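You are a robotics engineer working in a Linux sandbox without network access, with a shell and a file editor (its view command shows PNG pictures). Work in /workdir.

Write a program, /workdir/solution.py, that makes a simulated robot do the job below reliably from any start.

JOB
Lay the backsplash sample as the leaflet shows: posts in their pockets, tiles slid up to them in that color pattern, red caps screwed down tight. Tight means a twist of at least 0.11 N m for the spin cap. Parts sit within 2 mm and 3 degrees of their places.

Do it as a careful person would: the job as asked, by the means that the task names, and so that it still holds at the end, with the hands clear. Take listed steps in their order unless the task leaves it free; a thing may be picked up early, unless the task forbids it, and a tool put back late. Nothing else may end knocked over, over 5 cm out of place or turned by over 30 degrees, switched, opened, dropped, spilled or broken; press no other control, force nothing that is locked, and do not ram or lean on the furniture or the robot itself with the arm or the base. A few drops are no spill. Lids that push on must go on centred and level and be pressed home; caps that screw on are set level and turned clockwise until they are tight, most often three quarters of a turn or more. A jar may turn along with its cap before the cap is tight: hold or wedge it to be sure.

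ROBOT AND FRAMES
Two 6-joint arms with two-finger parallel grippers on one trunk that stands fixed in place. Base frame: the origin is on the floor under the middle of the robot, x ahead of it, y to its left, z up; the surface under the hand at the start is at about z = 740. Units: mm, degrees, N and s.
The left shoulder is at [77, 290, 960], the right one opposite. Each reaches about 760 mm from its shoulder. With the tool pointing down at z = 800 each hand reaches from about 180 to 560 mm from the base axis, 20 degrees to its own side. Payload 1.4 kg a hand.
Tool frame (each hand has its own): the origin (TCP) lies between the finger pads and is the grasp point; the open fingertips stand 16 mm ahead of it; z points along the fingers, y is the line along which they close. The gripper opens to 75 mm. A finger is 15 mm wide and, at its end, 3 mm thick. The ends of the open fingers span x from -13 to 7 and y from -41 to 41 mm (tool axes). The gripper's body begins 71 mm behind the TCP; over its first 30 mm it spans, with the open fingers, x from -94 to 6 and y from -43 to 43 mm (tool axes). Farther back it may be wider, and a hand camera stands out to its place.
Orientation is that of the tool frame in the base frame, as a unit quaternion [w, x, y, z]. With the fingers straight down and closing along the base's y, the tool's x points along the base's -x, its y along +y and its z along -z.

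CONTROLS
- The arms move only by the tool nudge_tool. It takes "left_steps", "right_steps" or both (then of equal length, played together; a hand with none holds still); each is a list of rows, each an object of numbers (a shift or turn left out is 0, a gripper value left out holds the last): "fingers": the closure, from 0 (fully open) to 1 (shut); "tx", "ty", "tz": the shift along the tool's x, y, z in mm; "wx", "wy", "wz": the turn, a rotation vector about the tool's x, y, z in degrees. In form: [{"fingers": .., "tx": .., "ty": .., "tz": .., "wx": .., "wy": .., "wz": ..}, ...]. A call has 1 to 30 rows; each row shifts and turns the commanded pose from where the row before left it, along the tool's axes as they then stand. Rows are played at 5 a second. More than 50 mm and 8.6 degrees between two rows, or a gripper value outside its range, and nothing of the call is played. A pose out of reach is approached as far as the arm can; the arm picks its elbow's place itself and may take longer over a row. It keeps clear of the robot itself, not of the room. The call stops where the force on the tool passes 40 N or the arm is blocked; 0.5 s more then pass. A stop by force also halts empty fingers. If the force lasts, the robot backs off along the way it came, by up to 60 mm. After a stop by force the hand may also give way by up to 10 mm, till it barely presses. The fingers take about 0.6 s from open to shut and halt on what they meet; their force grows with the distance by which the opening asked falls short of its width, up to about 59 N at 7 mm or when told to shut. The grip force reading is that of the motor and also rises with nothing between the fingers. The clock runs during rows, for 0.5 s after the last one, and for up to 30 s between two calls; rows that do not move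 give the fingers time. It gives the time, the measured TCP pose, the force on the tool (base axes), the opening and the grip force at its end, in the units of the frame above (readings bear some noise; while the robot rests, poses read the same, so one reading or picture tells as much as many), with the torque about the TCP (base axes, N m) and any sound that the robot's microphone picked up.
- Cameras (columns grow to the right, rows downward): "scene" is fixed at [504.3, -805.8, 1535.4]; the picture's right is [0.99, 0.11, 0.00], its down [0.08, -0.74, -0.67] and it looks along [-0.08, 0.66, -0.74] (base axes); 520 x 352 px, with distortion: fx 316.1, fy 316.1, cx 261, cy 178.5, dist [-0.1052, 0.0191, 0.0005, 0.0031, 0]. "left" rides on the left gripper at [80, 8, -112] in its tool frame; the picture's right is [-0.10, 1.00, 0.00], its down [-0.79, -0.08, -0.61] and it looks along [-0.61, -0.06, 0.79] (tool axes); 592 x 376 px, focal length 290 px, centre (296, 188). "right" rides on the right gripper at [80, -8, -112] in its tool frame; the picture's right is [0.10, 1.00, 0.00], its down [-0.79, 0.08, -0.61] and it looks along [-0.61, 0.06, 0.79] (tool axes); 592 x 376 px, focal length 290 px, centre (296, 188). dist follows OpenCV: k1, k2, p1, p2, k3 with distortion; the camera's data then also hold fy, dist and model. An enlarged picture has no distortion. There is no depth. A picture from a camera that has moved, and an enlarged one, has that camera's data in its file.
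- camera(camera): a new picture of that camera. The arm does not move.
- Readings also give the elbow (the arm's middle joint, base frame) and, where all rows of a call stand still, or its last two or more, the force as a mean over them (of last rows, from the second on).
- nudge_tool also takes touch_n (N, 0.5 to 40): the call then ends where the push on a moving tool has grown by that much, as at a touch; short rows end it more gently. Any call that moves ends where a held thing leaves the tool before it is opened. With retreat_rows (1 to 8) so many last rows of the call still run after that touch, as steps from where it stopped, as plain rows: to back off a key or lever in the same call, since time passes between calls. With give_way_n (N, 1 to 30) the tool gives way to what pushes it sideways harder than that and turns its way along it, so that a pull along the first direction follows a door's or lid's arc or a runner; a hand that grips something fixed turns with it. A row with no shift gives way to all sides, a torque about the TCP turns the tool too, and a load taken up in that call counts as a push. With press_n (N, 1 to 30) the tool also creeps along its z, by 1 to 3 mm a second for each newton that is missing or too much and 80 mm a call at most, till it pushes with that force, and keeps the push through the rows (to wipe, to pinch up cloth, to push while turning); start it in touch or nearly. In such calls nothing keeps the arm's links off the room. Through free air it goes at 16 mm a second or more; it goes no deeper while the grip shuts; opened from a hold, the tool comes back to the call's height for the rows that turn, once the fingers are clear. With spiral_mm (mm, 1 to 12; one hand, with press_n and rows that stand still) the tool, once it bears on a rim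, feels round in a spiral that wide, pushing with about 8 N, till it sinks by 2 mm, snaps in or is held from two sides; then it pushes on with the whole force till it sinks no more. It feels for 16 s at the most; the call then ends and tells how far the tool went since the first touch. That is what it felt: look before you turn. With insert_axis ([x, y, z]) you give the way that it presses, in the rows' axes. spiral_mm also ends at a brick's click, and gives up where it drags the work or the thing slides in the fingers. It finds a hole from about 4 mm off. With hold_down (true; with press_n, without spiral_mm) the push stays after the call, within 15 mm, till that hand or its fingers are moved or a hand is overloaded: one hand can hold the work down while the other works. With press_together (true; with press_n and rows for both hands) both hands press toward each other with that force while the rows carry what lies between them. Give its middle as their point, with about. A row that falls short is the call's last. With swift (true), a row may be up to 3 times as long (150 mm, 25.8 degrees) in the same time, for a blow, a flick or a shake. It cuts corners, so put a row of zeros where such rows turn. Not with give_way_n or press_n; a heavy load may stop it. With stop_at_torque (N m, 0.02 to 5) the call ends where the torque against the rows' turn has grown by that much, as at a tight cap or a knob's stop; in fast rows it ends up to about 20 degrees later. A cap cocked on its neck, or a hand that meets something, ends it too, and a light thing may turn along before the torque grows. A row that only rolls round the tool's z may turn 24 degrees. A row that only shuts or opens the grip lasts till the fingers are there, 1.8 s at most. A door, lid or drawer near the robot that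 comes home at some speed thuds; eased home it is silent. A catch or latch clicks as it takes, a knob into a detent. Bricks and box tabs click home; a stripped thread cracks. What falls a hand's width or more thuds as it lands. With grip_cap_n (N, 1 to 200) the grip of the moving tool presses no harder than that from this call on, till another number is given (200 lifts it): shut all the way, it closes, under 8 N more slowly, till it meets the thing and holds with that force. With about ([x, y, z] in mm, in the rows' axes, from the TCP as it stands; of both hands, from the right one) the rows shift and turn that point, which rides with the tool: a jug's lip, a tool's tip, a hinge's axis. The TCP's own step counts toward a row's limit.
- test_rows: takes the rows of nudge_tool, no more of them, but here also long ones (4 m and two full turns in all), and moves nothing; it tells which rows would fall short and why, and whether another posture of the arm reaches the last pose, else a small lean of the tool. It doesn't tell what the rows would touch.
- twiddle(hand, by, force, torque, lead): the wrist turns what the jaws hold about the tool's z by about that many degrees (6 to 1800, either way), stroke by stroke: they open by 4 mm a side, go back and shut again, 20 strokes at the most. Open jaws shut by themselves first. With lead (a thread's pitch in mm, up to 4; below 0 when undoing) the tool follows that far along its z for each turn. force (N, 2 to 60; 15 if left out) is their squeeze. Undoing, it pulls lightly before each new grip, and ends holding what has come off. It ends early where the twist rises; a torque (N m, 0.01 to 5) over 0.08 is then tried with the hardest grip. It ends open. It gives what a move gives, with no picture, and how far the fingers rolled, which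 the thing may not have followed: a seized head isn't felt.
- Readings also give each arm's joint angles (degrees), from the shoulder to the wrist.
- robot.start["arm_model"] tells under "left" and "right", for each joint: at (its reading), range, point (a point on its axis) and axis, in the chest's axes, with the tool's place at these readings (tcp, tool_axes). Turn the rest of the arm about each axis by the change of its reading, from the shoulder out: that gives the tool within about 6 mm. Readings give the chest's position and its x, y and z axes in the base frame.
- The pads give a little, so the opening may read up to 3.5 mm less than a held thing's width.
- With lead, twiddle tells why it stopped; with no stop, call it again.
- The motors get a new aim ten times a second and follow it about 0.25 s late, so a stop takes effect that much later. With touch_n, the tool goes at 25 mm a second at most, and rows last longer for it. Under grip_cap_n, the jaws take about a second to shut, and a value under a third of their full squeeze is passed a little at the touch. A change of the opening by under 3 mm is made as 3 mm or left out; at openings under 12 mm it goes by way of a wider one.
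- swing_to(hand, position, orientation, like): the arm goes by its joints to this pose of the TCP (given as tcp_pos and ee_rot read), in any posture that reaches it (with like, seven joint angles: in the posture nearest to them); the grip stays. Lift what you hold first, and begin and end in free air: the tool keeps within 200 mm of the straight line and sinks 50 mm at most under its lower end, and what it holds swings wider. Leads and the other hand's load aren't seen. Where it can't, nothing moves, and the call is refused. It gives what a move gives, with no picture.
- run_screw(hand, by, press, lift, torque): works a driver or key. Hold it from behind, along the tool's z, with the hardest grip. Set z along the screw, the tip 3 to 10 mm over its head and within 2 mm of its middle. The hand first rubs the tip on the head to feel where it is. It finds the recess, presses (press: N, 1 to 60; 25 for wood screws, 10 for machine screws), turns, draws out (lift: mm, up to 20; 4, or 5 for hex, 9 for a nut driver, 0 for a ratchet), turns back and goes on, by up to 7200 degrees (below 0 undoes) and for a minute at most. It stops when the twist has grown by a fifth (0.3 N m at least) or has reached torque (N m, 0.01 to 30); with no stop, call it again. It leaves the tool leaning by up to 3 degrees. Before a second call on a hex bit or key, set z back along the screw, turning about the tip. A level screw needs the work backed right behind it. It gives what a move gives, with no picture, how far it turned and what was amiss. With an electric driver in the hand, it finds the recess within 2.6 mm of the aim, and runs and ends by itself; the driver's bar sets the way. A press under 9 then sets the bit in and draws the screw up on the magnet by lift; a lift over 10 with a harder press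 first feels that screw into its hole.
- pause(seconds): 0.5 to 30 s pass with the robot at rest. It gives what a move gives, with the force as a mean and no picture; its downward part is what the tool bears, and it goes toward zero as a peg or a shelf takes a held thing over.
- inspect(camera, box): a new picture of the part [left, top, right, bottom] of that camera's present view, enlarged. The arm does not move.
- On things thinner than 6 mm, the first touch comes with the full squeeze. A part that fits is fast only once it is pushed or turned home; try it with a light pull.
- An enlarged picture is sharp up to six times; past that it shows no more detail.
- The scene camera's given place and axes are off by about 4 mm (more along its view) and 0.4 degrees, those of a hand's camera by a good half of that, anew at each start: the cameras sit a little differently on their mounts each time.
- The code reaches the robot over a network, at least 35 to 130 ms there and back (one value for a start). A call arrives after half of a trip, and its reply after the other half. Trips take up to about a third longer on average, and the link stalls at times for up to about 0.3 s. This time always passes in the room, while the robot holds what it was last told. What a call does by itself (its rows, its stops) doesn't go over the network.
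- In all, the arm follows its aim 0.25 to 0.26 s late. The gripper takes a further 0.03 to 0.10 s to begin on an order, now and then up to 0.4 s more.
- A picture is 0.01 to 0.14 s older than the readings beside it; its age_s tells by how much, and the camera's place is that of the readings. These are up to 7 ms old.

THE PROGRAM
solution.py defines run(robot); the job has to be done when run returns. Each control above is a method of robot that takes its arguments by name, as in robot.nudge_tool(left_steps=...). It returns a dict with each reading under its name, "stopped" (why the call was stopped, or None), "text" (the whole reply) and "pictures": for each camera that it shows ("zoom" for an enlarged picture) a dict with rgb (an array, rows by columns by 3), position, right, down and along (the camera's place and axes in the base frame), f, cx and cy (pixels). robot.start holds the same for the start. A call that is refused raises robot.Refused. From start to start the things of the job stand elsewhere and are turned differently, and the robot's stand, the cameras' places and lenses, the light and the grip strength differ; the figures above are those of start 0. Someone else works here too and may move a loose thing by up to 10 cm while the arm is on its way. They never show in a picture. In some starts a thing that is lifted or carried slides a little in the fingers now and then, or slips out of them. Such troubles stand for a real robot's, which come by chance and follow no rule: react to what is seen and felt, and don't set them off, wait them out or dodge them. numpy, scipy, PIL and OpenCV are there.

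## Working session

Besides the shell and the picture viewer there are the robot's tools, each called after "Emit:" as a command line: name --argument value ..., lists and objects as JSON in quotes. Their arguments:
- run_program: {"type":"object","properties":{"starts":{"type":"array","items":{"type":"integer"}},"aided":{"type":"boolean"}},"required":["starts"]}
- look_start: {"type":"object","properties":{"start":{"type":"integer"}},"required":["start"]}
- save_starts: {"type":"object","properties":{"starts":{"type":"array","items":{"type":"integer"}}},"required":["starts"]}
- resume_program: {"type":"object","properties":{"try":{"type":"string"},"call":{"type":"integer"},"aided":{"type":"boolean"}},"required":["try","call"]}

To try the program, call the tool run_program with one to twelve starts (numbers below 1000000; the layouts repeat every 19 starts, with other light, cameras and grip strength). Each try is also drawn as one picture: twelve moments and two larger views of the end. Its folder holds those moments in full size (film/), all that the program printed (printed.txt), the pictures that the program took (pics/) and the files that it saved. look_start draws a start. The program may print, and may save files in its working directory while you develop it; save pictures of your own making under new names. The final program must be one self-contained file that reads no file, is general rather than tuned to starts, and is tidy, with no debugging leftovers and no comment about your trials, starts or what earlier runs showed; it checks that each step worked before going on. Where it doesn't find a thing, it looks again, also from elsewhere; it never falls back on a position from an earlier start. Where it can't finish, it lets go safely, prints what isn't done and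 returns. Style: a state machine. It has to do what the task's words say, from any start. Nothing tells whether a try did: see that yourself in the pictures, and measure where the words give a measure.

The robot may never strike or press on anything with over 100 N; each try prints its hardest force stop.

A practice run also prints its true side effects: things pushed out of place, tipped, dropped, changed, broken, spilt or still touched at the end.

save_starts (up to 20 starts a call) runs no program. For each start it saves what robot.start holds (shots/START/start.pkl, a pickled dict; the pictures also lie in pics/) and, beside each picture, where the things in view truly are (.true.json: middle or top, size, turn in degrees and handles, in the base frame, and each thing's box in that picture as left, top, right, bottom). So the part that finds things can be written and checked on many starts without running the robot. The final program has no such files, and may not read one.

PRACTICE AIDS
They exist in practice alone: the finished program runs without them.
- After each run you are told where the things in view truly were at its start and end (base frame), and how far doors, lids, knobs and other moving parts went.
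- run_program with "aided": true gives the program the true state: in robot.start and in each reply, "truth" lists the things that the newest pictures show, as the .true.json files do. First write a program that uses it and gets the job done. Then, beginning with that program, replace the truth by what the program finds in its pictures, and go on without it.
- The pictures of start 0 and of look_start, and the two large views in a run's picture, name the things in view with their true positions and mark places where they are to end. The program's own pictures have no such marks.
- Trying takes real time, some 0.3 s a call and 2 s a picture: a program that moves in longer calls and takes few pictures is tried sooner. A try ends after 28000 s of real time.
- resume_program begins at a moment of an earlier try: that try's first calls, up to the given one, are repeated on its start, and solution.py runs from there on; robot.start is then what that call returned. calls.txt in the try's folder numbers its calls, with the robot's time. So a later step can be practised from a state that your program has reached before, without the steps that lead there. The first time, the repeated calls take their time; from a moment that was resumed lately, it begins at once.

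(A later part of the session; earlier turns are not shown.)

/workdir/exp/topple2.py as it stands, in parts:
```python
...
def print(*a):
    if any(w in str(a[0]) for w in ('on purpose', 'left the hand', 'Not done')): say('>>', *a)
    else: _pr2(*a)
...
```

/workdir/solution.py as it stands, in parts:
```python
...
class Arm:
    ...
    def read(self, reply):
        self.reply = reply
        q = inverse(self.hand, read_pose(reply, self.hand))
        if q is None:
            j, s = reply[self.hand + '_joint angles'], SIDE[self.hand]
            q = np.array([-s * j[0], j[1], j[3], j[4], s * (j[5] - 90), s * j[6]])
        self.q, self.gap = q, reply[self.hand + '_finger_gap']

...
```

```bash
cd /workdir; cat parts/e_plan.py
```

```text
# ---------------------------------------------------------------- what goes where, and by which grip

ROW_HOME, ROW_ENTRY = 26.4, 48.4
THREAD_START, THREAD_PITCH = 17., 3.
MARGIN = 80.
MARGIN_SPOTS = [(x, side) for x in (-130, -70, 0, 70, 130) for side in (-1, 1)]


@dataclass(frozen=True)
class Slot:
    """A place on the board, whose label lies at -y. Row 1 is the rear row and row -1 the front one."""
    kind: str
    x: float
    row: int = 0

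    @property
    def home(self):
        return shift(self.x, self.row * ROW_HOME, {'post': -POCKET_DEPTH, 'cap': TILE_HEIGHT}.get(self.kind, 0.))

    def __str__(self):
        return f"{('', 'rear ', 'front ')[self.row]}{('middle', 'right', 'left')[int(np.sign(self.x))]} {self.kind}"


STAGES = [
    [Slot('post', -PITCH), Slot('post', PITCH)],
    [Slot('green long tile', -PITCH, 1), Slot('white long tile', PITCH, 1)],
    [Slot('white half tile', -1.5 * PITCH, -1), Slot('green long tile', 0., -1), Slot('blue half tile', 1.5 * PITCH, -1)],
    [Slot('cap', -PITCH), Slot('cap', PITCH)],
]
SLOTS = [slot for stage in STAGES for slot in stage]


@dataclass(frozen=True)
class Handling:
    """The fingers' gaps before, in and after a grip, its force, and the turns that leave the thing looking the same."""
    opening: float
    width: float
    release: float
    force: float
    spins: tuple


def handling(kind):
    if kind == 'post':
        return Handling(32., 9.5, 28., 35., (0, 180))
    if kind == 'cap':
        return Handling(44., 26.5, 44., 24., tuple(range(0, 360, 45)))
    if kind == 'flange':
        return Handling(54., 36.5, 56., 20., ())
    return Handling(62., 49., 59., 40., (0, 180))


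@lru_cache(None)
def surface(kind):
    """Points that cover the tops of a thing's solids."""
    points = []
    for solid in SHAPES[kind].solids:
        low, high = solid.min(0), solid.max(0)
        axes = [np.linspace(low[k], high[k], int((high[k] - low[k]) / 3) + 2) for k in (0, 1)]
        points += [(x, y, high[2]) for x in axes[0] for y in axes[1] if np.hypot(x, y) <= norm(solid[:, :2]).max() + 0.1]
    return np.array(points)


@dataclass(eq=False)
class Thing:
    """A thing as it is known.

    Credit tells how well the pictures bear it out, and clear whether one of them showed most of its outline.
    Failures are the tool's poses at tries that went wrong.
    """
    kind: str
    pose: np.ndarray
    credit: float = np.inf
    clear: bool = True
    failures: list = field(default_factory=list)

    @property
    def toppled(self):
        return tilt_of(self.pose) > 55

    @property
    def manner(self):
        return handling('flange' if self.toppled else self.kind)

    @property
    def solids(self):
        return [apply(self.pose, solid) for solid in SHAPES[self.kind].solids]

    @property
    def corners(self):
        return np.concatenate(self.solids)

    @property
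    def points(self):
        return apply(self.pose, surface(self.kind))

    def failures_like(self, T):
        return sum(norm(twist(inv(T) @ failure)[3:]) < 25 for failure in self.failures)

    def overlaps(self, other):
        def within(a, b):
            x, y, z = abs(apply(inv(a.pose), b.pose[:3, 3]))
            return x < SHAPES[a.kind].size[0] / 2 + 8 and y < SHAPES[a.kind].size[1] / 2 + 8 and z < 25
        return within(self, other) or within(other, self)


def as_it_rests(kind, pose):
    """A pose from a wide picture, which tells a post's tilt, or a slight one of a cap, too poorly to go by."""
    return levelled(pose, pose[2, 3]) if kind == 'post' or (kind == 'cap' and tilt_of(pose) < 20) else pose


def solids_of(things):
    return [solid for thing in things for solid in thing.solids]


def points_of(things):
    return np.concatenate([thing.points for thing in things] + [np.zeros((0, 3))])


@lru_cache(None)
def gripper_hulls(gap):
    camera = block(50, 56, -150, -100) + (90, 0, 0)
    pieces = gripper_solids(gap) + [camera]
    return [ConvexHull(piece).equations for piece in pieces], np.concatenate(pieces[-2:])


def crowding(T, gap, obstacles):
    """A cost for the gripper at T coming close to these points, or to the table with its body."""
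    hulls, body = gripper_hulls(gap)
    if apply(T, body)[:, 2].min() < BOARD_TOP + 18:
        return np.inf
    near = apply(inv(T), obstacles[norm(obstacles - T[:3, 3]) < 170])
    if not len(near):
        return 0.
    room = min((near @ planes[:, :3].T + planes[:, 3]).max(1).min() for planes in hulls)
    return max(4 - room, 0.) if room > 0 else np.inf


def strain(arm, T, comfort=1.):
    """A cost for the arm's posture at T. It jumps where the room to the nearest limit is less than the comfort asked."""
    q = arm.joints_for(T, 2.)
    if q is None:
        return np.inf
    room = min((np.minimum(q - JOINT_LOW, JOINT_HIGH - q).min() - 2) / 4, (q[2] - 27) / 11,
               arm.camera_room(T) / 40, (room_from_stand(forward(arm.hand, q)) - 3 - arm.caution) / 7)
    if room < 0.15:
        return np.inf
    cost = max(55 - q[2], 0) / 12 + max(abs(q[5]) - 85, 0) / 20 + max(abs(q[4]) - 40, 0) / 20
    return cost + (room < comfort) * (10 + 20 * (comfort - room))


def fingertips(gap):
    """Points along the edges of the fingers' lowest parts, in the tool frame."""
    pieces = gripper_solids(gap)[0:4:2]
    return np.concatenate([piece[:4] + s * (piece[4:] - piece[:4]) for piece in pieces for s in np.linspace(0, 0.6, 17)])


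def cap_grip(pitch):
    return tool_pose((0, 0, 23 - min(pitch, 0) / 10), 0, pitch) @ shift(1.5, 0, -6)


@lru_cache(None)
def grips(kind):
    """The poses of the tool, in a thing's frame, in which it can be held, each with a cost."""
    if kind == 'cap':
        return [(cap_grip(pitch), abs(pitch) / 12) for pitch in (0, -10, -18, -25, 12, 22)]
    if kind == 'post':
        return [(tool_pose((0, 0, 31), yaw, pitch) @ shift(3, 0, 0), abs(pitch) / 12)
                for yaw in range(0, 180, 15) for pitch in (0, -10, -18, -25, 12, 22)]
    offsets = (10, 28, 45, -12, -30, -45) if 'long' in kind else (0, 15, -15)
    found = []
    for pitch, offset in itertools.product((0, 9, 17, 24, -10, -18), offsets):
        tips = apply(tool_pose((0, 0, 0), 0, pitch), fingertips(TILE_WIDTH))
        lift = 1.5 - tips[:, 2].min()
        middle = tips[tips[:, 2] + lift < TILE_HEIGHT, 0].mean()
        found.append((tool_pose((-offset - middle, 0, lift), 0, pitch), abs(pitch) / 15 + abs(offset - offsets[0]) / 35))
    return found


def ways_in(slot):
    """Paths into a slot, as a thing's poses on the board from hovering to resting, each with a cost.

    Posts and tiles go in tilted and short of their places, and are then pushed up to the pocket's corner or the rib.
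    """
    if slot.kind == 'cap':
        return [([shift(slot.x, 0, 36), shift(slot.x, 0, 9)], 0.)]
    ways = []
    if slot.kind == 'post':
        for i, j in itertools.product((-1, 1), repeat=2):
            corner = (i * FOOT[0] / 2, j * FOOT[1] / 2, 0)
            ways.append(([shift(slot.x + i * d, j * d, z) @ about(corner, turn(-j * tilt, i * tilt, 0))
                          for d, z, tilt in ((-2.5, 4, 5), (-2.5, -5.5, 5), (11, -5.5, 5), (10, -7.5, 0))], 0.))
        return ways
    half = SHAPES[slot.kind].size[0] / 2
    slope = 5. if 'long' in slot.kind else 9.
    leads = [-np.sign(slot.x)] if slot.x else (-1, 1)
    for lead, lean, nearer in itertools.product(leads, range(-15, 16, 3), (0, 8)):
        corner = (lead * half, -np.sign(lean) * TILE_WIDTH / 2, 0)
        steps = ((-5, 8, slope), (-5, -6, slope), (8, -6, slope), (6, -3.5, 0), (2, -2.5, 0))
        ways.append(([shift(slot.x + lead * d, slot.row * (ROW_ENTRY - nearer), z)
                      @ about(corner, turn(y=lead * tilt) @ turn(x=lean)) for d, z, tilt in steps], abs(lean) / 2 + nearer))
    return ways


def ways_aside(kind, spot):
    """The path to a spot on the board's free margin, where a thing can change hands."""
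    x, side = spot
    place = shift(x, side * (MARGIN + 10)) if kind.endswith('tile') else flat(x, side * MARGIN, 0, 90)
    return [([shift(z=8) @ place, shift(z=-3) @ place], abs(x) / 200)]


def screened(arm, T, thing):
    """Whether the robot's stand hides some of a thing from the camera, with the tool hovering over T."""
    x, _, z = apply(T, arm.mount[:3, 3]) + 28 * UP
    return x + (thing.pose[0, 3] - 30 - x) * (z - STAND_TOP) / (z - thing.pose[2, 3]) < STAND_FRONT


def best_take(arm, thing, grip, obstacles, comfort=1.):
    """The cost of taking a thing by a grip, and the best of the thing's like poses for it."""
    manner = handling(thing.kind)
    options = []
    for spin in manner.spins:
        pose = thing.pose @ turn(z=spin)
        T = pose @ grip
        cost = strain(arm, T, comfort) + 6 * thing.failures_like(T)
        if cost < np.inf:
            cost += crowding(T, manner.opening, obstacles) + 20 * screened(arm, T, thing)
        options.append((cost, pose))
    return min(options, key=lambda option: option[0])


def best_put(arm, kind, grip, board, ways, obstacles, comfort=1.):
    """The cost of putting a held thing down on one of these ways, and the best of them."""
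    manner = handling(kind)
    best = (np.inf, None)
    for (way, cost), spin in itertools.product(sorted(ways, key=lambda w: w[1]), manner.spins):
        hovering, resting = (board @ pose @ turn(z=spin) @ grip for pose in (way[0], way[-1]))
        if cost < best[0]:
            cost += max(strain(arm, hovering, comfort), strain(arm, resting, comfort))
        if cost < best[0]:
            cost += crowding(shift(z=3) @ resting, manner.release, obstacles)
        if cost < best[0]:
            best = (cost, [pose @ turn(z=spin) for pose in way])
    return best


@dataclass
class Route:
    """The next move of a thing on its way to a slot: along one of these ways, or drawn nearer by so many mm."""
    cost: float
    thing: Thing
    slot: Slot
    arm: Arm = None
    grip: np.ndarray = None
    ways: list = None
    aside: bool = False
    draw: float = 0.


def toward_robot(tile):
    """A frame at the foot of a tile's far side, with x along the way to the robot."""
    spin = -90 if tile.pose[0, 1] > 0 else 90
    return levelled(tile.pose, tile.pose[2, 3]) @ turn(z=spin) @ shift(-TILE_WIDTH / 2)


def find_route(arms, thing, slot, board, others, vacated):
    """The cheapest way to bring a thing to its slot: directly, by the margin, or after drawing it nearer.

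    A tile is only drawn as far as other tiles have lain, which shows that the rails go on.
    """
    kind = thing.kind
    obstacles = points_of(others)
    options = [(arm, grip, cost) for arm in arms for grip, cost in grips(kind)]
    entry = ways_in(slot)
    beside = points_of([other for other in others if kind != 'cap' or other.kind != 'post'])

    def takes(item):
        return np.array([cost + best_take(arm, item, grip, obstacles)[0] for arm, grip, cost in options])

    def puts(ways, points):
        return np.array([best_put(arm, kind, grip, board, ways, points)[0] for arm, grip, _ in options])

    finish = puts(entry, beside)
    legs = [(finish, entry)]
    if (takes(thing) + finish).min() > 4:
        for spot in MARGIN_SPOTS:
            ways = ways_aside(kind, spot)
            resting = Thing(kind, board @ shift(z=3) @ ways[0][0][-1])
            if apart(resting.pose, thing.pose) > 25 and not any(resting.overlaps(other) for other in others):
                legs.append((puts(ways, obstacles) + 5 + (takes(resting) + finish).min(), ways))

    def cheapest(item):
        start = takes(item)
        totals, ways = min(((start + costs, ways) for costs, ways in legs), key=lambda leg: leg[0].min())
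        return Route(totals.min(), thing, slot, *options[totals.argmin()][:2], ways, ways is not entry)

    routes = [cheapest(thing)]
    if kind.endswith('tile') and routes[0].cost > 4 and apart(thing.pose, board) > 220:
        face = toward_robot(thing)
        rails = max([x for x, y, _ in apply(inv(face), np.reshape(vacated, (-1, 3))) if abs(y) < 35 and x < 220] + [25.])
        for length in np.arange(15., min(rails, 110), 15.):
            moved = Thing(kind, shift(*face[:3, 0] * length) @ thing.pose)
            if len(obstacles) and norm(obstacles[:, None, :2] - moved.points[None, ::2, :2]).min() < 10:
                break
            routes.append(Route(cheapest(moved).cost + 3 + length / 40, thing, slot, draw=length))
    return min(routes, key=lambda route: route.cost)


def find_shove(arms, at_work, face, length, obstacles):
    """An arm, a gap and the tool's pose at first touch, to push an upright face along the x axis of its frame."""
    best = (np.inf, None)
    for yaw, pitch, side in itertools.product((0, 90, 180, 270), (0, 12, 22, -12, -22, -32), range(-40, 41, 8)):
        gap = 0. if yaw % 180 else 30.
        if (gap and side) or np.hypot(pitch, side) > 43:
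            continue
        T = tool_pose((0, 0, 0), yaw, pitch, side)
        tips = apply(T, fingertips(gap))
        tips[:, 2] -= (lift := tips[:, 2].min() - max(2.5 - np.hypot(pitch, side) / 15, 0.5))
        low = tips[tips[:, 2] < TILE_HEIGHT]
        overhang = low[:, 0].max() - low[low[:, 2] < 4, 0].max()
        touch = face @ shift(-low[:, 0].max(), -low[:, 1].mean(), -lift) @ T
        way = face[:3, 0]
        for arm in arms:
            cost = (abs(pitch) + abs(side)) / 14 + overhang / 2 + gap / 60 + 2 * (arm is not at_work)
            for T in (shift(*-11 * way) @ touch, shift(*length * way) @ touch):
                cost += strain(arm, T, 0.4) if cost < best[0] else 0
                cost += crowding(T, gap, obstacles) if cost < best[0] else 0
            if cost < best[0]:
                best = (cost, (arm, gap, touch))
    if best[1] is None:
        raise Setback('neither arm can push the tile')
    return best[1]


def find_strokes(arms, at_work, centre):
    """An arm, a grip, and the yaws between which it can turn a cap that stands here."""
    best = (np.inf, None)
    for arm, (grip, cost) in itertools.product(arms, grips('cap')):
        yaws = np.arange(-200, 201, 10)
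        costs = np.array([strain(arm, centre @ turn(z=yaw) @ grip, 1.4) for yaw in yaws])
        for span in (6, 9, 12, 18):
            for first in range(len(yaws) - span):
                total = cost + costs[first:first + span + 1].max() + 36 / span + 1.5 * (arm is not at_work)
                if total < best[0]:
                    best = (total, (arm, grip, yaws[first + span], yaws[first]))
    if best[1] is None:
        raise Setback('neither arm can turn the cap')
    return best[1]


def flange_grip(middle, yaw, lean, facing):
    """The tool's pose with the fingertips on either side of a flange's middle, leaning toward this yaw."""
    return flat(*middle, yaw) @ turn(y=lean) @ tool_pose((0, 0, 0), facing) @ shift(0.5, 0, -11)


def find_swing(arms, cap, board, others):
    """An arm, and the tool's poses to take a toppled cap by its flange and to let it go over the board's margin.

    Between the two the hand swings over so far that the cap falls onto its flange or, failing that, onto its side,
    where it can be taken again.
    """
    obstacles, gap, tilt = points_of(others), cap.manner.opening, tilt_of(cap.pose)
    yaws = range(0, 360, 30)
    headings = yaws if tilt > 165 else [np.degrees(np.arctan2(cap.pose[1, 2], cap.pose[0, 2]))]
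    spots = [board @ shift(x, side * MARGIN) for x, side in MARGIN_SPOTS]
    spots = [spot[:3, 3] for spot in spots if not any(Thing('cap', spot).overlaps(other) for other in others)]
    best = (np.inf, None)
    for arm, facing, lean in itertools.product(arms, (0, 180), (37, 30, 22, 12, 0)):
        takes = [flange_grip(apply(cap.pose, 1.3 * UP), heading, lean, facing) for heading in headings]
        costs = [strain(arm, T, 0.4) + crowding(T, gap, obstacles) + 6 * cap.failures_like(T) for T in takes]
        for back, spot, yaw in itertools.product((41, 35, 28), spots, yaws):
            left = tilt - lean - back
            cost = min(costs) + (lean + back) / 40 + max(left - 32, 0) / 3
            if cost < best[0]:
                height = 3.5 - Thing('cap', turn(y=left)).corners[:, 2].min()
                leave = flange_grip(spot + height * UP, yaw, -back, facing)
                cost += strain(arm, leave, 0.4)
            if cost < best[0] and left > 44:
                cost += strain(arm, flange_grip(spot + FLANGE_RADIUS * UP, yaw, 30, facing), 0.4)
            if cost < best[0]:
                cost += crowding(leave, gap, obstacles)
            if cost < best[0]:
                best = (cost, (arm, takes[np.argmin(costs)], leave))
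    if best[1] is None:
        raise Setback('neither arm can stand the cap up')
    return best[1]


def find_vantage(arms, at_work, thing, height, across=False):
    """An arm, a gap and a pose of the tool, this far above a thing, from which the camera sees its outline.

    A view across the thing's length shows best where its ends lie.
    """
    outline = thing.points[abs(surface(thing.kind)[:, :2] / np.array(SHAPES[thing.kind].size)).max(1) > 0.47]
    best = (np.inf, None)
    for arm, gap in itertools.product(arms, (0., FULL_GAP)):
        for yaw, pitch, back in itertools.product(range(0, 360, 30), (0, -15), (-10, 35, 70, 110, 160)):
            T = levelled(thing.pose, thing.pose[2, 3]) @ turn(z=yaw) @ tool_pose((-back, 0, height), 0, pitch)
            cost = back / 100 - pitch / 40 + 3 * (arm is not at_work) + across * abs(wrap(yaw - 90, 180)) / 12
            if cost < best[0]:
                cost += strain(arm, T, 0.4) + 6 * thing.failures_like(T)
            if cost < best[0]:
                cost += 8 * (1 - arm.in_sight(T, gap, outline).mean()) + abs(arm.joints_for(T) - arm.q).max() / 100
            if cost < best[0]:
                best = (cost, (arm, gap, T))
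    if best[1] is None:
        raise Setback(f'neither hand can look at the {thing.kind}')
    return best[1]
```

```bash
cd /workdir; sed -n 1,330p parts/f_job.py
```

```text
# ---------------------------------------------------------------- the job

CRUISE, LOOKOUT = 836., 960.
VIEWPOINTS = [
    ('left', 290, 40, 0, 10), ('left', 260, 220, 0, 12), ('left', 260, 400, 0, 12),
    ('right', 260, -540, 0, 12), ('right', 260, -360, 0, 12), ('right', 290, -170, 0, 10),
    ('right', 430, -150, 0, -3), ('right', 430, -450, 0, -3), ('right', 330, -430, -70, 8), ('right', 350, -250, 70, 8),
    ('left', 350, 200, -70, 8), ('left', 420, 100, 0, -3), ('left', 430, 300, 0, -3), ('left', 330, 300, 70, 8),
]
FIRST_ROUND = 6
PATIENCE, DOUBTFUL = 16, 3
TIGHT, IDLE_TWIST, BEARING = 0.22, 0.09, 5.
SHIFTED, MENDS = 1.2, 2


class State(Enum):
    SURVEY = auto()
    PLAN = auto()
    APPROACH = auto()
    DRAW_NEARER = auto()
    STAND_UP = auto()
    GRASP = auto()
    PUT = auto()
    PUT_BACK = auto()
    CHECK = auto()
    SLIDE = auto()
    SCREW = auto()
    REVIEW = auto()
    MEND = auto()
    RECOVER = auto()
    FINISH = auto()


@dataclass
class Spinner:
    """An arm that can turn the cap at this point, clockwise from the first yaw to the last.

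    While it holds the cap it bears down on it, so that the post is never drawn out of its pocket.
    """
    arm: Arm
    grip: np.ndarray
    first: float
    last: float
    point: np.ndarray

    def at(self, yaw, depth):
        return flat(*self.point - depth * UP, yaw) @ self.grip

    def take(self, yaw, depth=0.):
        manner = handling('cap')
        self.arm.reach(self.at(yaw, depth), 1.5, 10)
        self.arm.grip(manner.force, self.at(yaw, depth + BEARING))
        if abs(self.arm.gap - manner.width) > 3:
            raise Setback(f'the fingers closed to {self.arm.gap} mm on the cap')

    def roll(self, start, end, depth=0.):
        """Turns the hand about the cap's axis, and gives the twist that it meets."""
        yaws = np.linspace(start, end, int(np.ceil(abs(end - start) / 7.5)) + 1)[1:]
        self.arm.glide([self.at(yaw, depth) for yaw in yaws], 24)
        return self.arm.reply[self.arm.hand + '_moment'][2]

    def let_go(self):
        self.arm.release(handling('cap').opening)


class Job:
    """The state machine: each state is the method of its name, and gives the next one."""

    def __init__(self, robot):
        self.robot, self.calibration = robot, Calibration()
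        self.arms = [Arm(robot, hand, self.calibration) for hand in SIDE]
        self.arm, self.parked = self.arms[0], {self.arms[1]}
        self.sightings, self.blanks, self.vacated, self.placed, self.done = [], [], [], {}, set()
        self.route = self.held = self.grip = self.origin = self.focus = None
        self.tries, self.fumbles, self.doubts, self.shifted = 0, 0, DOUBTFUL, []
        self.worked, self.misfits, self.mends = Counter(), Counter(), Counter()

    def run(self):
        state = State.SURVEY
        while state:
            try:
                state = getattr(self, state.name.lower())()
            except (Setback, self.robot.Refused) as trouble:
                print(f'Setback in {state.name}: {trouble}.')
                self.tries += 1
                state = State.RECOVER if self.tries < PATIENCE else State.FINISH

    # -- what is known

    @property
    def board(self):
        return self.calibration.board

    def on_board(self, but=None):
        return [Thing(slot.kind, self.board @ pose) for slot, pose in self.placed.items() if slot != but]

    def loose(self):
        """The sightings that are believed: the best borne out, as many as are needed, and none inside another."""
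        room = Counter(slot.kind for slot in SLOTS if slot not in self.placed)
        kept = []
        for thing in sorted(self.sightings, key=lambda t: -t.credit / 4 ** (len(t.failures) + (not t.clear))):
            if room[thing.kind] > 0 and not any(thing.overlaps(other) for other in kept):
                kept.append(thing)
                room[thing.kind] -= 1
        return kept

    def others(self, thing=None):
        return [other for other in self.loose() if other is not thing] + self.on_board()

    def open_slots(self):
        stage = next((stage for stage in STAGES if not self.done.issuperset(stage)), [])
        return [slot for slot in stage if slot not in self.done]

    def missing(self, clearly=False):
        """The things of the kinds needed next that have not been seen, or not clearly."""
        kinds = {slot.kind for slot in self.open_slots() if slot not in self.placed}
        needed = Counter(slot.kind for slot in SLOTS if slot.kind in kinds and slot not in self.placed)
        return needed - Counter(thing.kind for thing in self.loose() if thing.clear or not clearly)

    def forget(self, thing):
        self.sightings = [other for other in self.sightings if not other.overlaps(thing)]

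    # -- looking

    def note(self, view, within=np.inf):
        """Notes the loose things that a picture shows, and gives those sightings."""
        fresh = []
        for kind, result in find_parts(view, {slot.kind for slot in SLOTS if slot not in self.placed}, self.board):
            clear = result.good(0.88, 1.3 * sum(SHAPES[kind].size))
            thing = Thing(kind, as_it_rests(kind, result.pose), result.support ** 4 * result.length, clear)
            laid = any(other.kind == 'cap' if kind == 'cap' else thing.pose[2, 3] < other.pose[2, 3] + 5
                       for other in self.on_board() if thing.overlaps(other))
            if result.support < 0.8 or laid or apart(result.pose, view.camera) > within:
                continue
            known = next((t for t in self.sightings if t.kind == kind and apart(t.pose, thing.pose) < 28), None)
            if known is None:
                thing.failures = [T for place, T in self.blanks if apart(place, thing.pose) < 28]
                self.sightings.append(thing)
            else:
                known.pose = thing.pose if within < np.inf or thing.credit > known.credit / 2 else known.pose
                known.credit, known.clear = known.credit + thing.credit, known.clear or clear
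            fresh.append(known or thing)
        return fresh

    def track(self, thing, spread, covers=(), also=(), support=0.65):
        """Measures a thing in an enlarged picture, near its pose or these others. Gives None where it is at none."""
        shape, guesses = SHAPES[thing.kind], [thing.pose, *also]
        view = self.arm.zoom(np.concatenate([Thing(thing.kind, guess).corners for guess in guesses]), 8.)
        mask = view.hidden(solids_of(covers))
        fits = [fit(shape, view, guess, spread, reaches, mask)
                for guess in guesses for reaches in ((2.5, 1.5, 1), (4, 2.5, 1.5, 1), (8, 6, 4, 2.5, 1.5, 1))]
        fits = [result for result in fits if result.good(support, 0.4 * sum(shape.size))]
        return max(fits, key=lambda result: result.merit).pose if fits else None

    def locate_board(self, also=()):
        """The board's pose as the hand at work sees it from where it is."""
        view, shape = self.arm.look(), SHAPES['board']
        mask = view.hidden(solids_of(self.others() + list(also)))
        result = fit(shape, view, self.board, (6, 6, 6, 2, 2, 2), (8, 4, 2, 1), mask)
        if result.support < 0.8:
            wide = fit(shape, view, self.board, (12, 12, 8, 2, 2, 3), (18, 12, 8, 4, 2, 1), mask)
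            result = wide if wide.support > max(result.support + 0.15, 0.88) else result
        if result.good(0.7, 200):
            self.doubts = 0 if self.calibration.correct(view, result, 45) else self.doubts + 1
        elif 0 < result.support < 0.7:
            self.doubts += 1 if result.support > 0.45 else DOUBTFUL
        if self.doubts >= DOUBTFUL:
            raise Setback('the board is not where it was')
        return fit(shape, view, self.board, (3, 3, 3, 0.7, 0.7, 0.5), (3, 1.5, 1), mask).pose

    def measure(self, slot, also=(), across=False):
        """Looks at the thing in a slot, as last known or at these poses. Gives its pose on the board, or None."""
        for height in (62., 90.):
            thing = Thing(slot.kind, self.board @ self.placed[slot])
            arm, gap, T = find_vantage(self.arms, self.arm, thing, height, across)
            self.use(arm).travel(T, T[2, 3], gap)
            board = self.locate_board()
            tall = [other for other in self.on_board(but=slot) if other.kind in ('post', 'cap') and slot.row]
            thing.pose = board @ self.placed[slot]
            pose = self.track(thing, (3, 4, 2, 3, 3, 3), tall, [board @ other for other in also], 0.75)
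            if pose is not None:
                return inv(board) @ pose
        return None

    def in_hand(self):
        """Measures how the held thing sits between the fingers."""
        arm, thing = self.arm, self.held
        thing.pose = arm.pose @ inv(self.grip)
        spread = (4, 2, 3, 0.6, 3, 1.5) if thing.kind.endswith('tile') else (4, 4, 4, 4, 4, 4)
        pose = self.track(thing, spread) if abs(arm.gap - thing.manner.width) < 5 else None
        if pose is None:
            raise Setback(f'the {thing.kind} is not in the hand as it was taken')
        thing.pose, self.grip = pose, inv(pose) @ arm.pose

    def grounded(self, tile):
        """A tile's pose on the board, moved along the line of sight, which is least sure, to the board's level."""
        eye = apply(inv(self.board) @ self.arm.pose, self.arm.mount[:3, 3])
        top = apply(tile, TILE_HEIGHT * UP)
        return shift(*along_sight(eye, top, TILE_HEIGHT) - top) @ tile

    def standoff(self, slot):
        """How far a laid tile stands off its place, away from the posts. A doubtful one is seen from a second side."""
        offsets = []
        for across in (False, True):
            pose = self.measure(slot, [shift(y=3 * slot.row) @ slot.home], across)
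            if pose is not None:
                offsets.append(slot.row * self.grounded(pose)[1, 3] - ROW_HOME)
            if offsets and offsets[0] < SHIFTED / 2:
                break
        return np.mean(offsets) if offsets else 0.

    # -- moving

    def use(self, arm):
        """Takes this arm for the work, with the other one out of its way."""
        for other in self.arms:
            if other is not arm:
                self.park(other)
        self.arm = arm
        self.parked.discard(arm)
        return arm

    def park(self, arm):
        if arm not in self.parked:
            self.arm, side = arm, SIDE[arm.hand]
            arm.travel(tool_pose((270, 460 * side, LOOKOUT - 20), 20 * side), 880.)
            self.parked.add(arm)

    def seize(self, thing):
        """Shuts the fingers on a thing that is between them."""
        arm = self.arm
        arm.grip(thing.manner.force)
        if abs(arm.gap - thing.manner.width) > 4:
            raise Setback(f'the fingers closed to {arm.gap} mm on the {thing.kind}')
        self.held, self.grip, self.origin, self.fumbles = thing, inv(thing.pose) @ arm.pose, thing.pose, 0
        self.forget(thing)

    def let_down(self, pose):
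        """Lets the held thing go, to lie loose at this pose, and lifts the hand off it."""
        arm, thing = self.arm, self.held
        arm.release(thing.manner.release)
        self.held = None
        self.sightings.append(Thing(thing.kind, pose, thing.credit))
        arm.rise(arm.pose[2, 3] + 30)

    def shove(self, face, length, obstacles, relocate):
        """Pushes a tile's face with the fingertips. relocate gives the face as it is seen from just above it."""
        arm, gap, touch = find_shove(self.arms, self.arm, face, length, obstacles)
        touch = inv(face) @ touch
        self.use(arm).travel(arm.raised(face @ shift(-10) @ touch, (face @ touch)[2, 3] + 20), CRUISE - 15, gap)
        face = relocate()
        arm.reach(face @ shift(-10, 0, 12) @ touch, 3.)
        arm.reach(face @ shift(-10) @ touch, 1.5, 6)
        for lift in (0., 2., 4., 6.):  # Fingertips that drag on the board stay behind, and are lifted.
            goal = face @ shift(length, 0, lift) @ touch
            arm.glide([goal], 6)
            if arm.miss(goal)[:3] @ face[:3, 0] < 8.5 or arm.reply[arm.hand + '_wrist_force'][2] < 2:
                break
        arm.glide([face @ shift(length - 16, 0, lift + 3) @ touch], 8)
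        arm.rise(arm.pose[2, 3] + 35)

    def push_for(self, slot):
        """The face, the length and the obstacles of the push that slides a tile up to the posts."""
        y = self.placed[slot][1, 3]
        face = flat(slot.x, y + slot.row * TILE_WIDTH / 2, 0, -90 * slot.row)
        return self.board @ face, abs(y) - ROW_HOME + 10, points_of(self.loose() + self.on_board(but=slot))

    def push_home(self, slot):
        face, length, obstacles = self.push_for(slot)
        on_board = inv(self.board) @ face
        self.shove(face, length, obstacles, lambda: self.locate_board() @ on_board)
        self.placed[slot] = slot.home
        self.worked[slot] += 1

    def over_cap(self, slot):
        """Brings a hand over a cap that is on its post, and lines it up."""
        centre = flat(*apply(self.board, slot.home[:3, 3] + 5 * UP), 0)
        arm, grip, first, last = find_strokes(self.arms, self.arm, centre)
        hover = flat(*apply(self.board, (slot.x, 0, self.placed[slot][2, 3] + 24)), first) @ grip
        self.use(arm).travel(hover, CRUISE, handling('cap').opening)
        pose = self.track(Thing('cap', self.locate_board() @ self.placed[slot]), (3, 3, 2, 2, 2, 3))
        if pose is None:
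            raise Setback('the cap is not on its post')
        return Spinner(arm, grip, first, last, pose[:3, 3])

    # -- the states

    def survey(self):
        """Looks over the table until the board and the things that are needed next are known."""
        first = not self.sightings and not self.placed
        thorough = first or any(thing.failures for thing in self.loose())
        viewpoints = list(VIEWPOINTS)
        if self.focus is not None:
            x, y = self.focus[:2, 3]
            viewpoints.sort(key=lambda v: np.hypot(v[1] + 100 - x, v[2] - y))
        views = []
        for number, (hand, x, y, yaw, pitch) in enumerate(viewpoints, 1):
            arm = self.use(next(arm for arm in self.arms if arm.hand == hand))
            if not arm.mount_known:
                arm.find_mount(arm.first_view)
            arm.travel(tool_pose((x, y, LOOKOUT), yaw, pitch), 900., 0. if arm.mount_known else FULL_GAP)
            views.append(arm.look())
            if not arm.mount_known:
                arm.find_mount(views[-1])
            if first or self.doubts >= DOUBTFUL:
                laid = solids_of(Thing(slot.kind, pose) for slot, pose in self.placed.items())
                result = find_board(views[-1], laid, self.board)
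                if result:
                    self.calibration.update(views[-1], result)
                    self.doubts = 0
            if self.calibration.knows_board and (number >= FIRST_ROUND or not thorough):
                for view in views:
                    view.arm.find_cast(view, self.board, solids_of(self.on_board()))
                while views:
                    self.note(views.pop())
                if self.doubts < DOUBTFUL and not self.missing(clearly=True):
                    break
        self.doubts = 0
        if self.calibration.knows_board and not self.missing():
            return State.PLAN
        print('Not found:', ', '.join(self.missing()) if self.calibration.knows_board else 'the board')
        return State.FINISH

    def plan(self):
        """Chooses the next slot in the leaflet's order, the thing for it, and the way there."""
        slots = self.open_slots()
        self.tries += 1
        if not slots or self.tries > PATIENCE:
```

```bash
cd /workdir; sed -n 331,640p parts/f_job.py
```

```text
            return State.FINISH
        if self.missing() or self.doubts >= DOUBTFUL:
            return State.SURVEY
        for slot in slots:
            if slot in self.placed:
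                self.route = Route(0., None, slot)
                return State.CHECK
        turn_of = lambda thing: (apart(thing.pose, self.board) > 220, thing.pose[0, 3])
        things = sorted(self.loose(), key=turn_of)
        for thing in things:
            if thing.toppled and thing.kind == slots[0].kind:
                self.route = Route(0., thing, slots[0])
                return State.APPROACH
        if slots[0].row:
            pairings = [[(next(thing for thing in things if thing.kind == slot.kind), slot) for slot in slots]]
        else:
            alike = [thing for thing in things if thing.kind == slots[0].kind]
            pairings = [list(zip(order, slots)) for order in itertools.permutations(alike)]
        plans = [[find_route(self.arms, thing, slot, self.board, self.others(thing), self.vacated)
                  for thing, slot in pairing] for pairing in pairings]
        routes = [route for route in min(plans, key=lambda plan: sum(min(route.cost, 99) for route in plan))
                  if route.cost < np.inf]
        if not routes:
            for route in plans[0]:
                self.forget(route.thing)
            raise Setback(f'there is no way to bring a {slots[0].kind} to its place')
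        self.route = min(routes, key=lambda route: turn_of(route.thing))
        return State.APPROACH

    def approach(self):
        """Goes over the chosen thing and sees whether it is still there."""
        route, thing = self.route, self.route.thing
        if route.arm is None:
            arm, gap, T = find_vantage(self.arms, self.arm, thing, CRUISE - thing.pose[2, 3])
        else:
            arm, gap = route.arm, thing.manner.opening
            T = arm.raised(best_take(arm, thing, route.grip, points_of(self.others(thing)))[1] @ route.grip, CRUISE)
        self.use(arm).travel(T, CRUISE, gap)
        before, was_toppled, view = thing.pose, thing.toppled, arm.look()
        if thing not in self.note(view, 280.):
            middle = before @ shift(z=CAP_HEIGHT / 2) if was_toppled else before
            result = refine(thing.kind, view, middle, thing.corners[:, 2].min())
            if not result.good(0.68, 0.5 * sum(SHAPES[thing.kind].size)):
                print(f'No {thing.kind} is where it was seen.')
                self.sightings.remove(thing)
                self.blanks.append((before, arm.pose))
                self.focus = before
                return State.PLAN
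            thing.pose = as_it_rests(thing.kind, result.pose)
        if thing.toppled or was_toppled:
            return State.STAND_UP if thing.toppled else State.PLAN
        if tilt_of(before) > 6 and apart(thing.pose, before) < 8:
            thing.pose = before
        turned = 0. if thing.kind == 'cap' else abs(wrap(yaw_of(thing.pose) - yaw_of(before), 180))
        if apart(thing.pose, before) > 22 or turned > 12:
            return State.PLAN
        if thing.kind == 'cap':
            thing.pose = thing.pose @ turn(z=yaw_of(before) - yaw_of(thing.pose))
        return State.DRAW_NEARER if route.draw else State.GRASP

    def draw_nearer(self):
        """Slides a tile that is out of reach along its rails toward the robot."""
        tile, length = self.route.thing, self.route.draw

        def relocate():
            pose = self.track(tile, (5, 5, 4, 1.5, 1.5, 4))
            if pose is None:
                raise Setback(f'the {tile.kind} is not where it was seen')
            tile.pose = pose
            return shift(z=-2) @ toward_robot(tile)

        self.shove(toward_robot(tile), length + 1, points_of(self.others(tile)), relocate)
        self.forget(tile)
        self.sightings.append(Thing(tile.kind, shift(*toward_robot(tile)[:3, 0] * length) @ tile.pose, tile.credit))
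        return State.PLAN

    def stand_up(self):
        """Takes a toppled cap by its flange, swings it toward upright and lets it down on the board's margin."""
        cap = self.route.thing
        arm, take, leave = find_swing(self.arms, cap, self.board, self.others(cap))
        self.use(arm).travel(arm.raised(take, take[2, 3] + 28), CRUISE, cap.manner.opening)
        pose = self.track(cap, (7, 7, 7, 12, 12, 1))
        if pose is None:
            raise Setback('the cap is not where it was seen')
        take, cap.pose = shift(*pose[:3, 3] - cap.pose[:3, 3]) @ take, pose
        arm.reach(shift(z=16) @ take, 2.5)
        arm.reach(take, 1., 8)
        self.seize(cap)
        arm.travel(arm.raised(leave, leave[2, 3] + 15), CRUISE)
        arm.reach(leave, 1., 6)
        self.let_down(levelled(leave @ inv(self.grip), BOARD_TOP))
        return State.PLAN

    def grasp(self):
        """Lines the hand up with the chosen thing from close by, comes down along the thing's axis and grips it."""
        arm, thing, grip = self.arm, self.route.thing, self.route.grip
        tile = thing.kind.endswith('tile')
        for _ in range(4):
            cost, before = best_take(arm, thing, grip, points_of(self.others(thing)), 0.2)
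            if cost == np.inf:
                return State.PLAN
            thing.pose = before
            hover = arm.raised(before @ shift(z=24 if tile else 28) @ grip, TABLE)
            if norm(arm.miss(hover)[3:]) > 60:
                arm.travel(hover, CRUISE)
            arm.reach(hover, 2.5)
            pose = self.track(thing, (5, 5, 4, 7, 7, 6), support=0.86 if thing.kind == 'post' else 0.65)
            if pose is None:
                raise Setback(f'the {thing.kind} is not where it was seen')
            thing.pose = pose if tile or tilt_of(pose) > 6 else levelled(pose, pose[2, 3])
            if apart(thing.pose, before) < 5 and tilt_of(inv(before) @ thing.pose) < 5:
                break
        if not tile:
            arm.reach(thing.pose @ shift(z=20) @ grip, 2., 8)
        arm.reach(thing.pose @ grip, 1., 8)
        self.seize(thing)
        if tile:
            self.vacated.append(thing.pose[:3, 3])
        return State.PUT

    def put(self):
        """Carries the held thing to its slot, or to the board's margin, and lets it go there."""
        arm, thing, route = self.arm, self.held, self.route
        obstacles = points_of([other for other in self.others() if thing.kind != 'cap' or other.kind != 'post'])
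        way = best_put(arm, thing.kind, self.grip, self.board, route.ways, obstacles, 0.4)[1]
        if way is None:
            raise Setback(f'the {thing.kind} cannot be put down in this grip')
        hover = self.board @ way[0] @ self.grip
        arm.travel(arm.raised(hover, hover[2, 3] + 22), CRUISE)
        for attempt in range(5):
            self.in_hand()
            board = self.locate_board([thing])
            miss = twist(inv(board @ way[0]) @ thing.pose)
            if attempt and not self.doubts and norm(miss[:2]) < 1.5 and abs(miss[2]) < 2.5 and norm(miss[3:]) < 1.5:
                break
            arm.reach(board @ way[0] @ self.grip, 0.9, 8)
        arm.glide([board @ pose @ self.grip for pose in way[1:]], 3)
        if route.aside:
            self.let_down(levelled(arm.pose @ inv(self.grip), BOARD_TOP))
            return State.PLAN
        if thing.kind == 'cap':
            self.feel_for_stem(board @ way[-1])
        arm.release(thing.manner.release)
        slot, self.held = route.slot, None
        height = THREAD_START if slot.kind == 'cap' else slot.home[2, 3]
        self.placed[slot] = shift(slot.x, abs(slot.row) * way[-1][1, 3], height)
        arm.rise(arm.pose[2, 3] + 30)
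        return State.CHECK

    def put_back(self):
        """Sets the held thing down where it was taken."""
        arm, resting = self.arm, self.origin @ self.grip
        arm.travel(arm.raised(resting, resting[2, 3] + 20), CRUISE)
        arm.glide([shift(z=-3) @ resting], 4)
        self.let_down(self.origin)
        return State.PLAN

    def feel_for_stem(self, pressed):
        """Circles with a cap that has landed on the stem's tip, until it slides down."""
        arm = self.arm
        for radius in (3., 5., 7., None):
            if (arm.pose @ inv(self.grip))[2, 3] < pressed[2, 3] + 15:
                return
            if radius:
                arm.glide([pressed @ shift(*point) @ self.grip for point in circle(radius, 8, 10)] + [pressed @ self.grip],
                          6)
        raise Setback('the cap does not go over the stem')

    def check(self):
        """Sees whether the thing that was let go sits in its slot; if not, it counts as loose again."""
        slot = self.route.slot
        just_put = not self.worked[slot]
        at_entry = just_put and bool(slot.row)
        lane = [shift(slot.x, slot.row * y) for y in np.linspace(ROW_HOME, ROW_ENTRY, 4) if slot.row]
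        lane += [shift(x) @ self.placed[slot] for x in (-16, -8, 8, 16) if at_entry]
        pose = self.measure(slot, lane, across=at_entry)
        if pose is not None:
            self.placed[slot] = self.grounded(pose) if slot.row else pose
            (dx, dy), dz = self.placed[slot][:2, 3] - slot.home[:2, 3], pose[2, 3] - slot.home[2, 3]
            yaw, tilt = abs(wrap(yaw_of(pose), 180)), tilt_of(pose)
            if slot.kind == 'cap' and np.hypot(dx, dy) < 5 and dz < 14 and (dz > 5 or not just_put):
                return State.SCREW
            if slot.kind == 'post' and max(abs(dx), abs(dy)) < 2 and dz < 1.6 and tilt < 3 and yaw < 3:
                return self.tick(slot)
            leeway = min(3 + self.misfits[slot], 6) if at_entry else 7
            if slot.row and yaw < 3 and tilt < 6 and abs(dx) + max(dz, 0) < leeway:
                return self.tick(slot) if slot.row * dy < 0.7 + 0.5 * min(self.worked[slot], 6) else State.SLIDE
            self.sightings.append(Thing(slot.kind, self.board @ pose, 1e4))
        self.focus = self.board @ self.placed.pop(slot)
        self.worked[slot], self.misfits[slot] = 0, self.misfits[slot] + 1
        if self.misfits[slot] % 2 == 0:
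            self.doubts = DOUBTFUL
        print(f'The {slot} does not sit as it should.')
        return State.PLAN

    def tick(self, slot):
        print(f'The {slot} is in place.')
        self.done.add(slot)
        self.tries = 0
        return State.PLAN

    def slide(self):
        """Pushes a tile along its lane up to the posts."""
        self.tries += 1
        if self.tries > PATIENCE:
            return State.FINISH
        self.push_home(self.route.slot)
        return State.CHECK

    def screw(self):
        """Turns a cap down stroke by stroke until the twist shows that it is tight."""
        slot = self.route.slot
        spinner = self.over_cap(slot)
        self.worked[slot] += 1
        to_go = max(self.placed[slot][2, 3] - TILE_HEIGHT, 0) / THREAD_PITCH * 360
        turned, depth, tight, free = 0., 0., False, [IDLE_TWIST]
        while not tight and turned < to_go + 720:
            yaw = spinner.first
            if turned:
                spinner.roll(spinner.last, yaw, depth)
            spinner.take(yaw, depth)
            while yaw > spinner.last and not tight:
                step = min(yaw - spinner.last, 60 if turned + 60 < to_go - 300 else 15)
                moment = spinner.roll(yaw, yaw - step, depth + BEARING)
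                yaw, turned = yaw - step, turned + step
                depth = min(turned, to_go) / 360 * THREAD_PITCH
                tight = moment > TIGHT + min(np.median(free), IDLE_TWIST)
                free.append(moment)
            spinner.let_go()
        self.arm.rise(self.arm.pose[2, 3] + 30)
        self.placed[slot] = slot.home
        pose = self.measure(slot, [shift(z=4.5) @ slot.home, shift(z=9) @ slot.home])
        if tight and pose is not None and pose[2, 3] < TILE_HEIGHT + 3.8:
            return State.REVIEW
        raise Setback('the cap is not down tight')

    def review(self):
        """Sees whether turning a cap has shifted any of the tiles that it alone holds."""
        cap = self.route.slot
        holders = lambda tile: [slot for slot in self.done | {cap} if slot.kind == 'cap' and abs(slot.x - tile.x) < 100]
        self.shifted = []
        for tile in (slot for slot in SLOTS if slot.row and holders(slot) == [cap]):
            standoff = self.standoff(tile)
            self.placed[tile] = shift(y=tile.row * standoff) @ tile.home
            if standoff > SHIFTED + 0.2 * self.mends[tile]:
                print(f'The {tile} stands {standoff:.1f} mm off.')
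                self.shifted += [tile] * (self.mends[tile] < MENDS)
        return State.MEND if self.shifted else self.tick(cap)

    def mend(self):
        """Eases a cap off and slides the shifted tiles back; the cap is then tightened anew."""
        self.mends.update(self.shifted)
        for tile in self.shifted:
            find_shove(self.arms, self.arm, *self.push_for(tile))
        spinner = self.over_cap(self.route.slot)
        start = max(spinner.first - 75, spinner.last)
        spinner.roll(spinner.first, start, -24)
        spinner.take(start)
        spinner.roll(start, spinner.first, BEARING)
        spinner.let_go()
        self.arm.rise(self.arm.pose[2, 3] + 30)
        for tile in self.shifted:
            self.push_home(tile)
        return State.CHECK

    def recover(self):
        """Frees the hand, finds out what it still holds, and takes the work up again."""
        arm = self.arm
        arm.play([], rest=3)
        wanted = self.route.thing if self.route and self.route.thing in self.sightings else None
        if wanted:
            wanted.failures.append(arm.pose)
        lost = self.held and abs(arm.gap - self.held.manner.width) > 5
        if lost:
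            print(f'The {self.held.kind} has left the hand.')
            self.held, self.focus = None, arm.pose
        if not self.held and arm.gap > 4:
            arm.release(min(arm.gap + 10, FULL_GAP))
        arm.rise(CRUISE)
        self.fumbles += 1
        if self.held:
            return State.PUT if self.fumbles < 3 and self.doubts < DOUBTFUL and not self.held.toppled else State.PUT_BACK
        if wanted and len(wanted.failures) % 2 == 0:
            self.focus = wanted.pose
            return State.SURVEY
        return State.SURVEY if lost else State.PLAN

    def finish(self):
        """Lets go of what is held, clears the hands and tells what is not done."""
        try:
            if self.held:
                self.put_back()
            for arm in (self.arm, *self.arms):
                self.park(arm)
        except (Setback, self.robot.Refused) as trouble:
            print(f'The hands may not be clear: {trouble}.')
        left = [str(slot) for slot in SLOTS if slot not in self.done]
        print('Not done: ' + ', '.join(left) + '.' if left else 'The sample is laid and both caps are tight.')


def run(robot):
    Job(robot).run()
```

```bash
cd /workdir; awk 'length>124{print FILENAME": "FNR}' solution.py; python3 - <<'E'
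import ast,re,collections
s=open('/workdir/solution.py').read()
t=ast.parse(s)
names=set()
for n in ast.walk(t):
    if isinstance(n,(ast.FunctionDef,ast.ClassDef)): names.add(n.name)
    if isinstance(n,ast.Name) and isinstance(n.ctx,ast.Store): names.add(n.id)
    if isinstance(n,ast.Attribute) and isinstance(n.ctx,ast.Store): names.add(n.attr)
    if isinstance(n,ast.arg): names.add(n.arg)
    if isinstance(n,ast.alias): names.add(n.asname or n.name)
c=collections.Counter(re.findall(r'\w+',s))
print([n for n in names if c[n]<2])
print([w for w in ('open(','truth','pickle','imwrite','start 0','trial','debug') if w in s])
E
wc -l solution.py
```

```text
['survey', '__str__', 'draw_nearer', 'stand_up', 'check', 'mend', 'slide', 'review', 'grasp', 'screw', 'recover', 'approach']
[]
1966 solution.py
```

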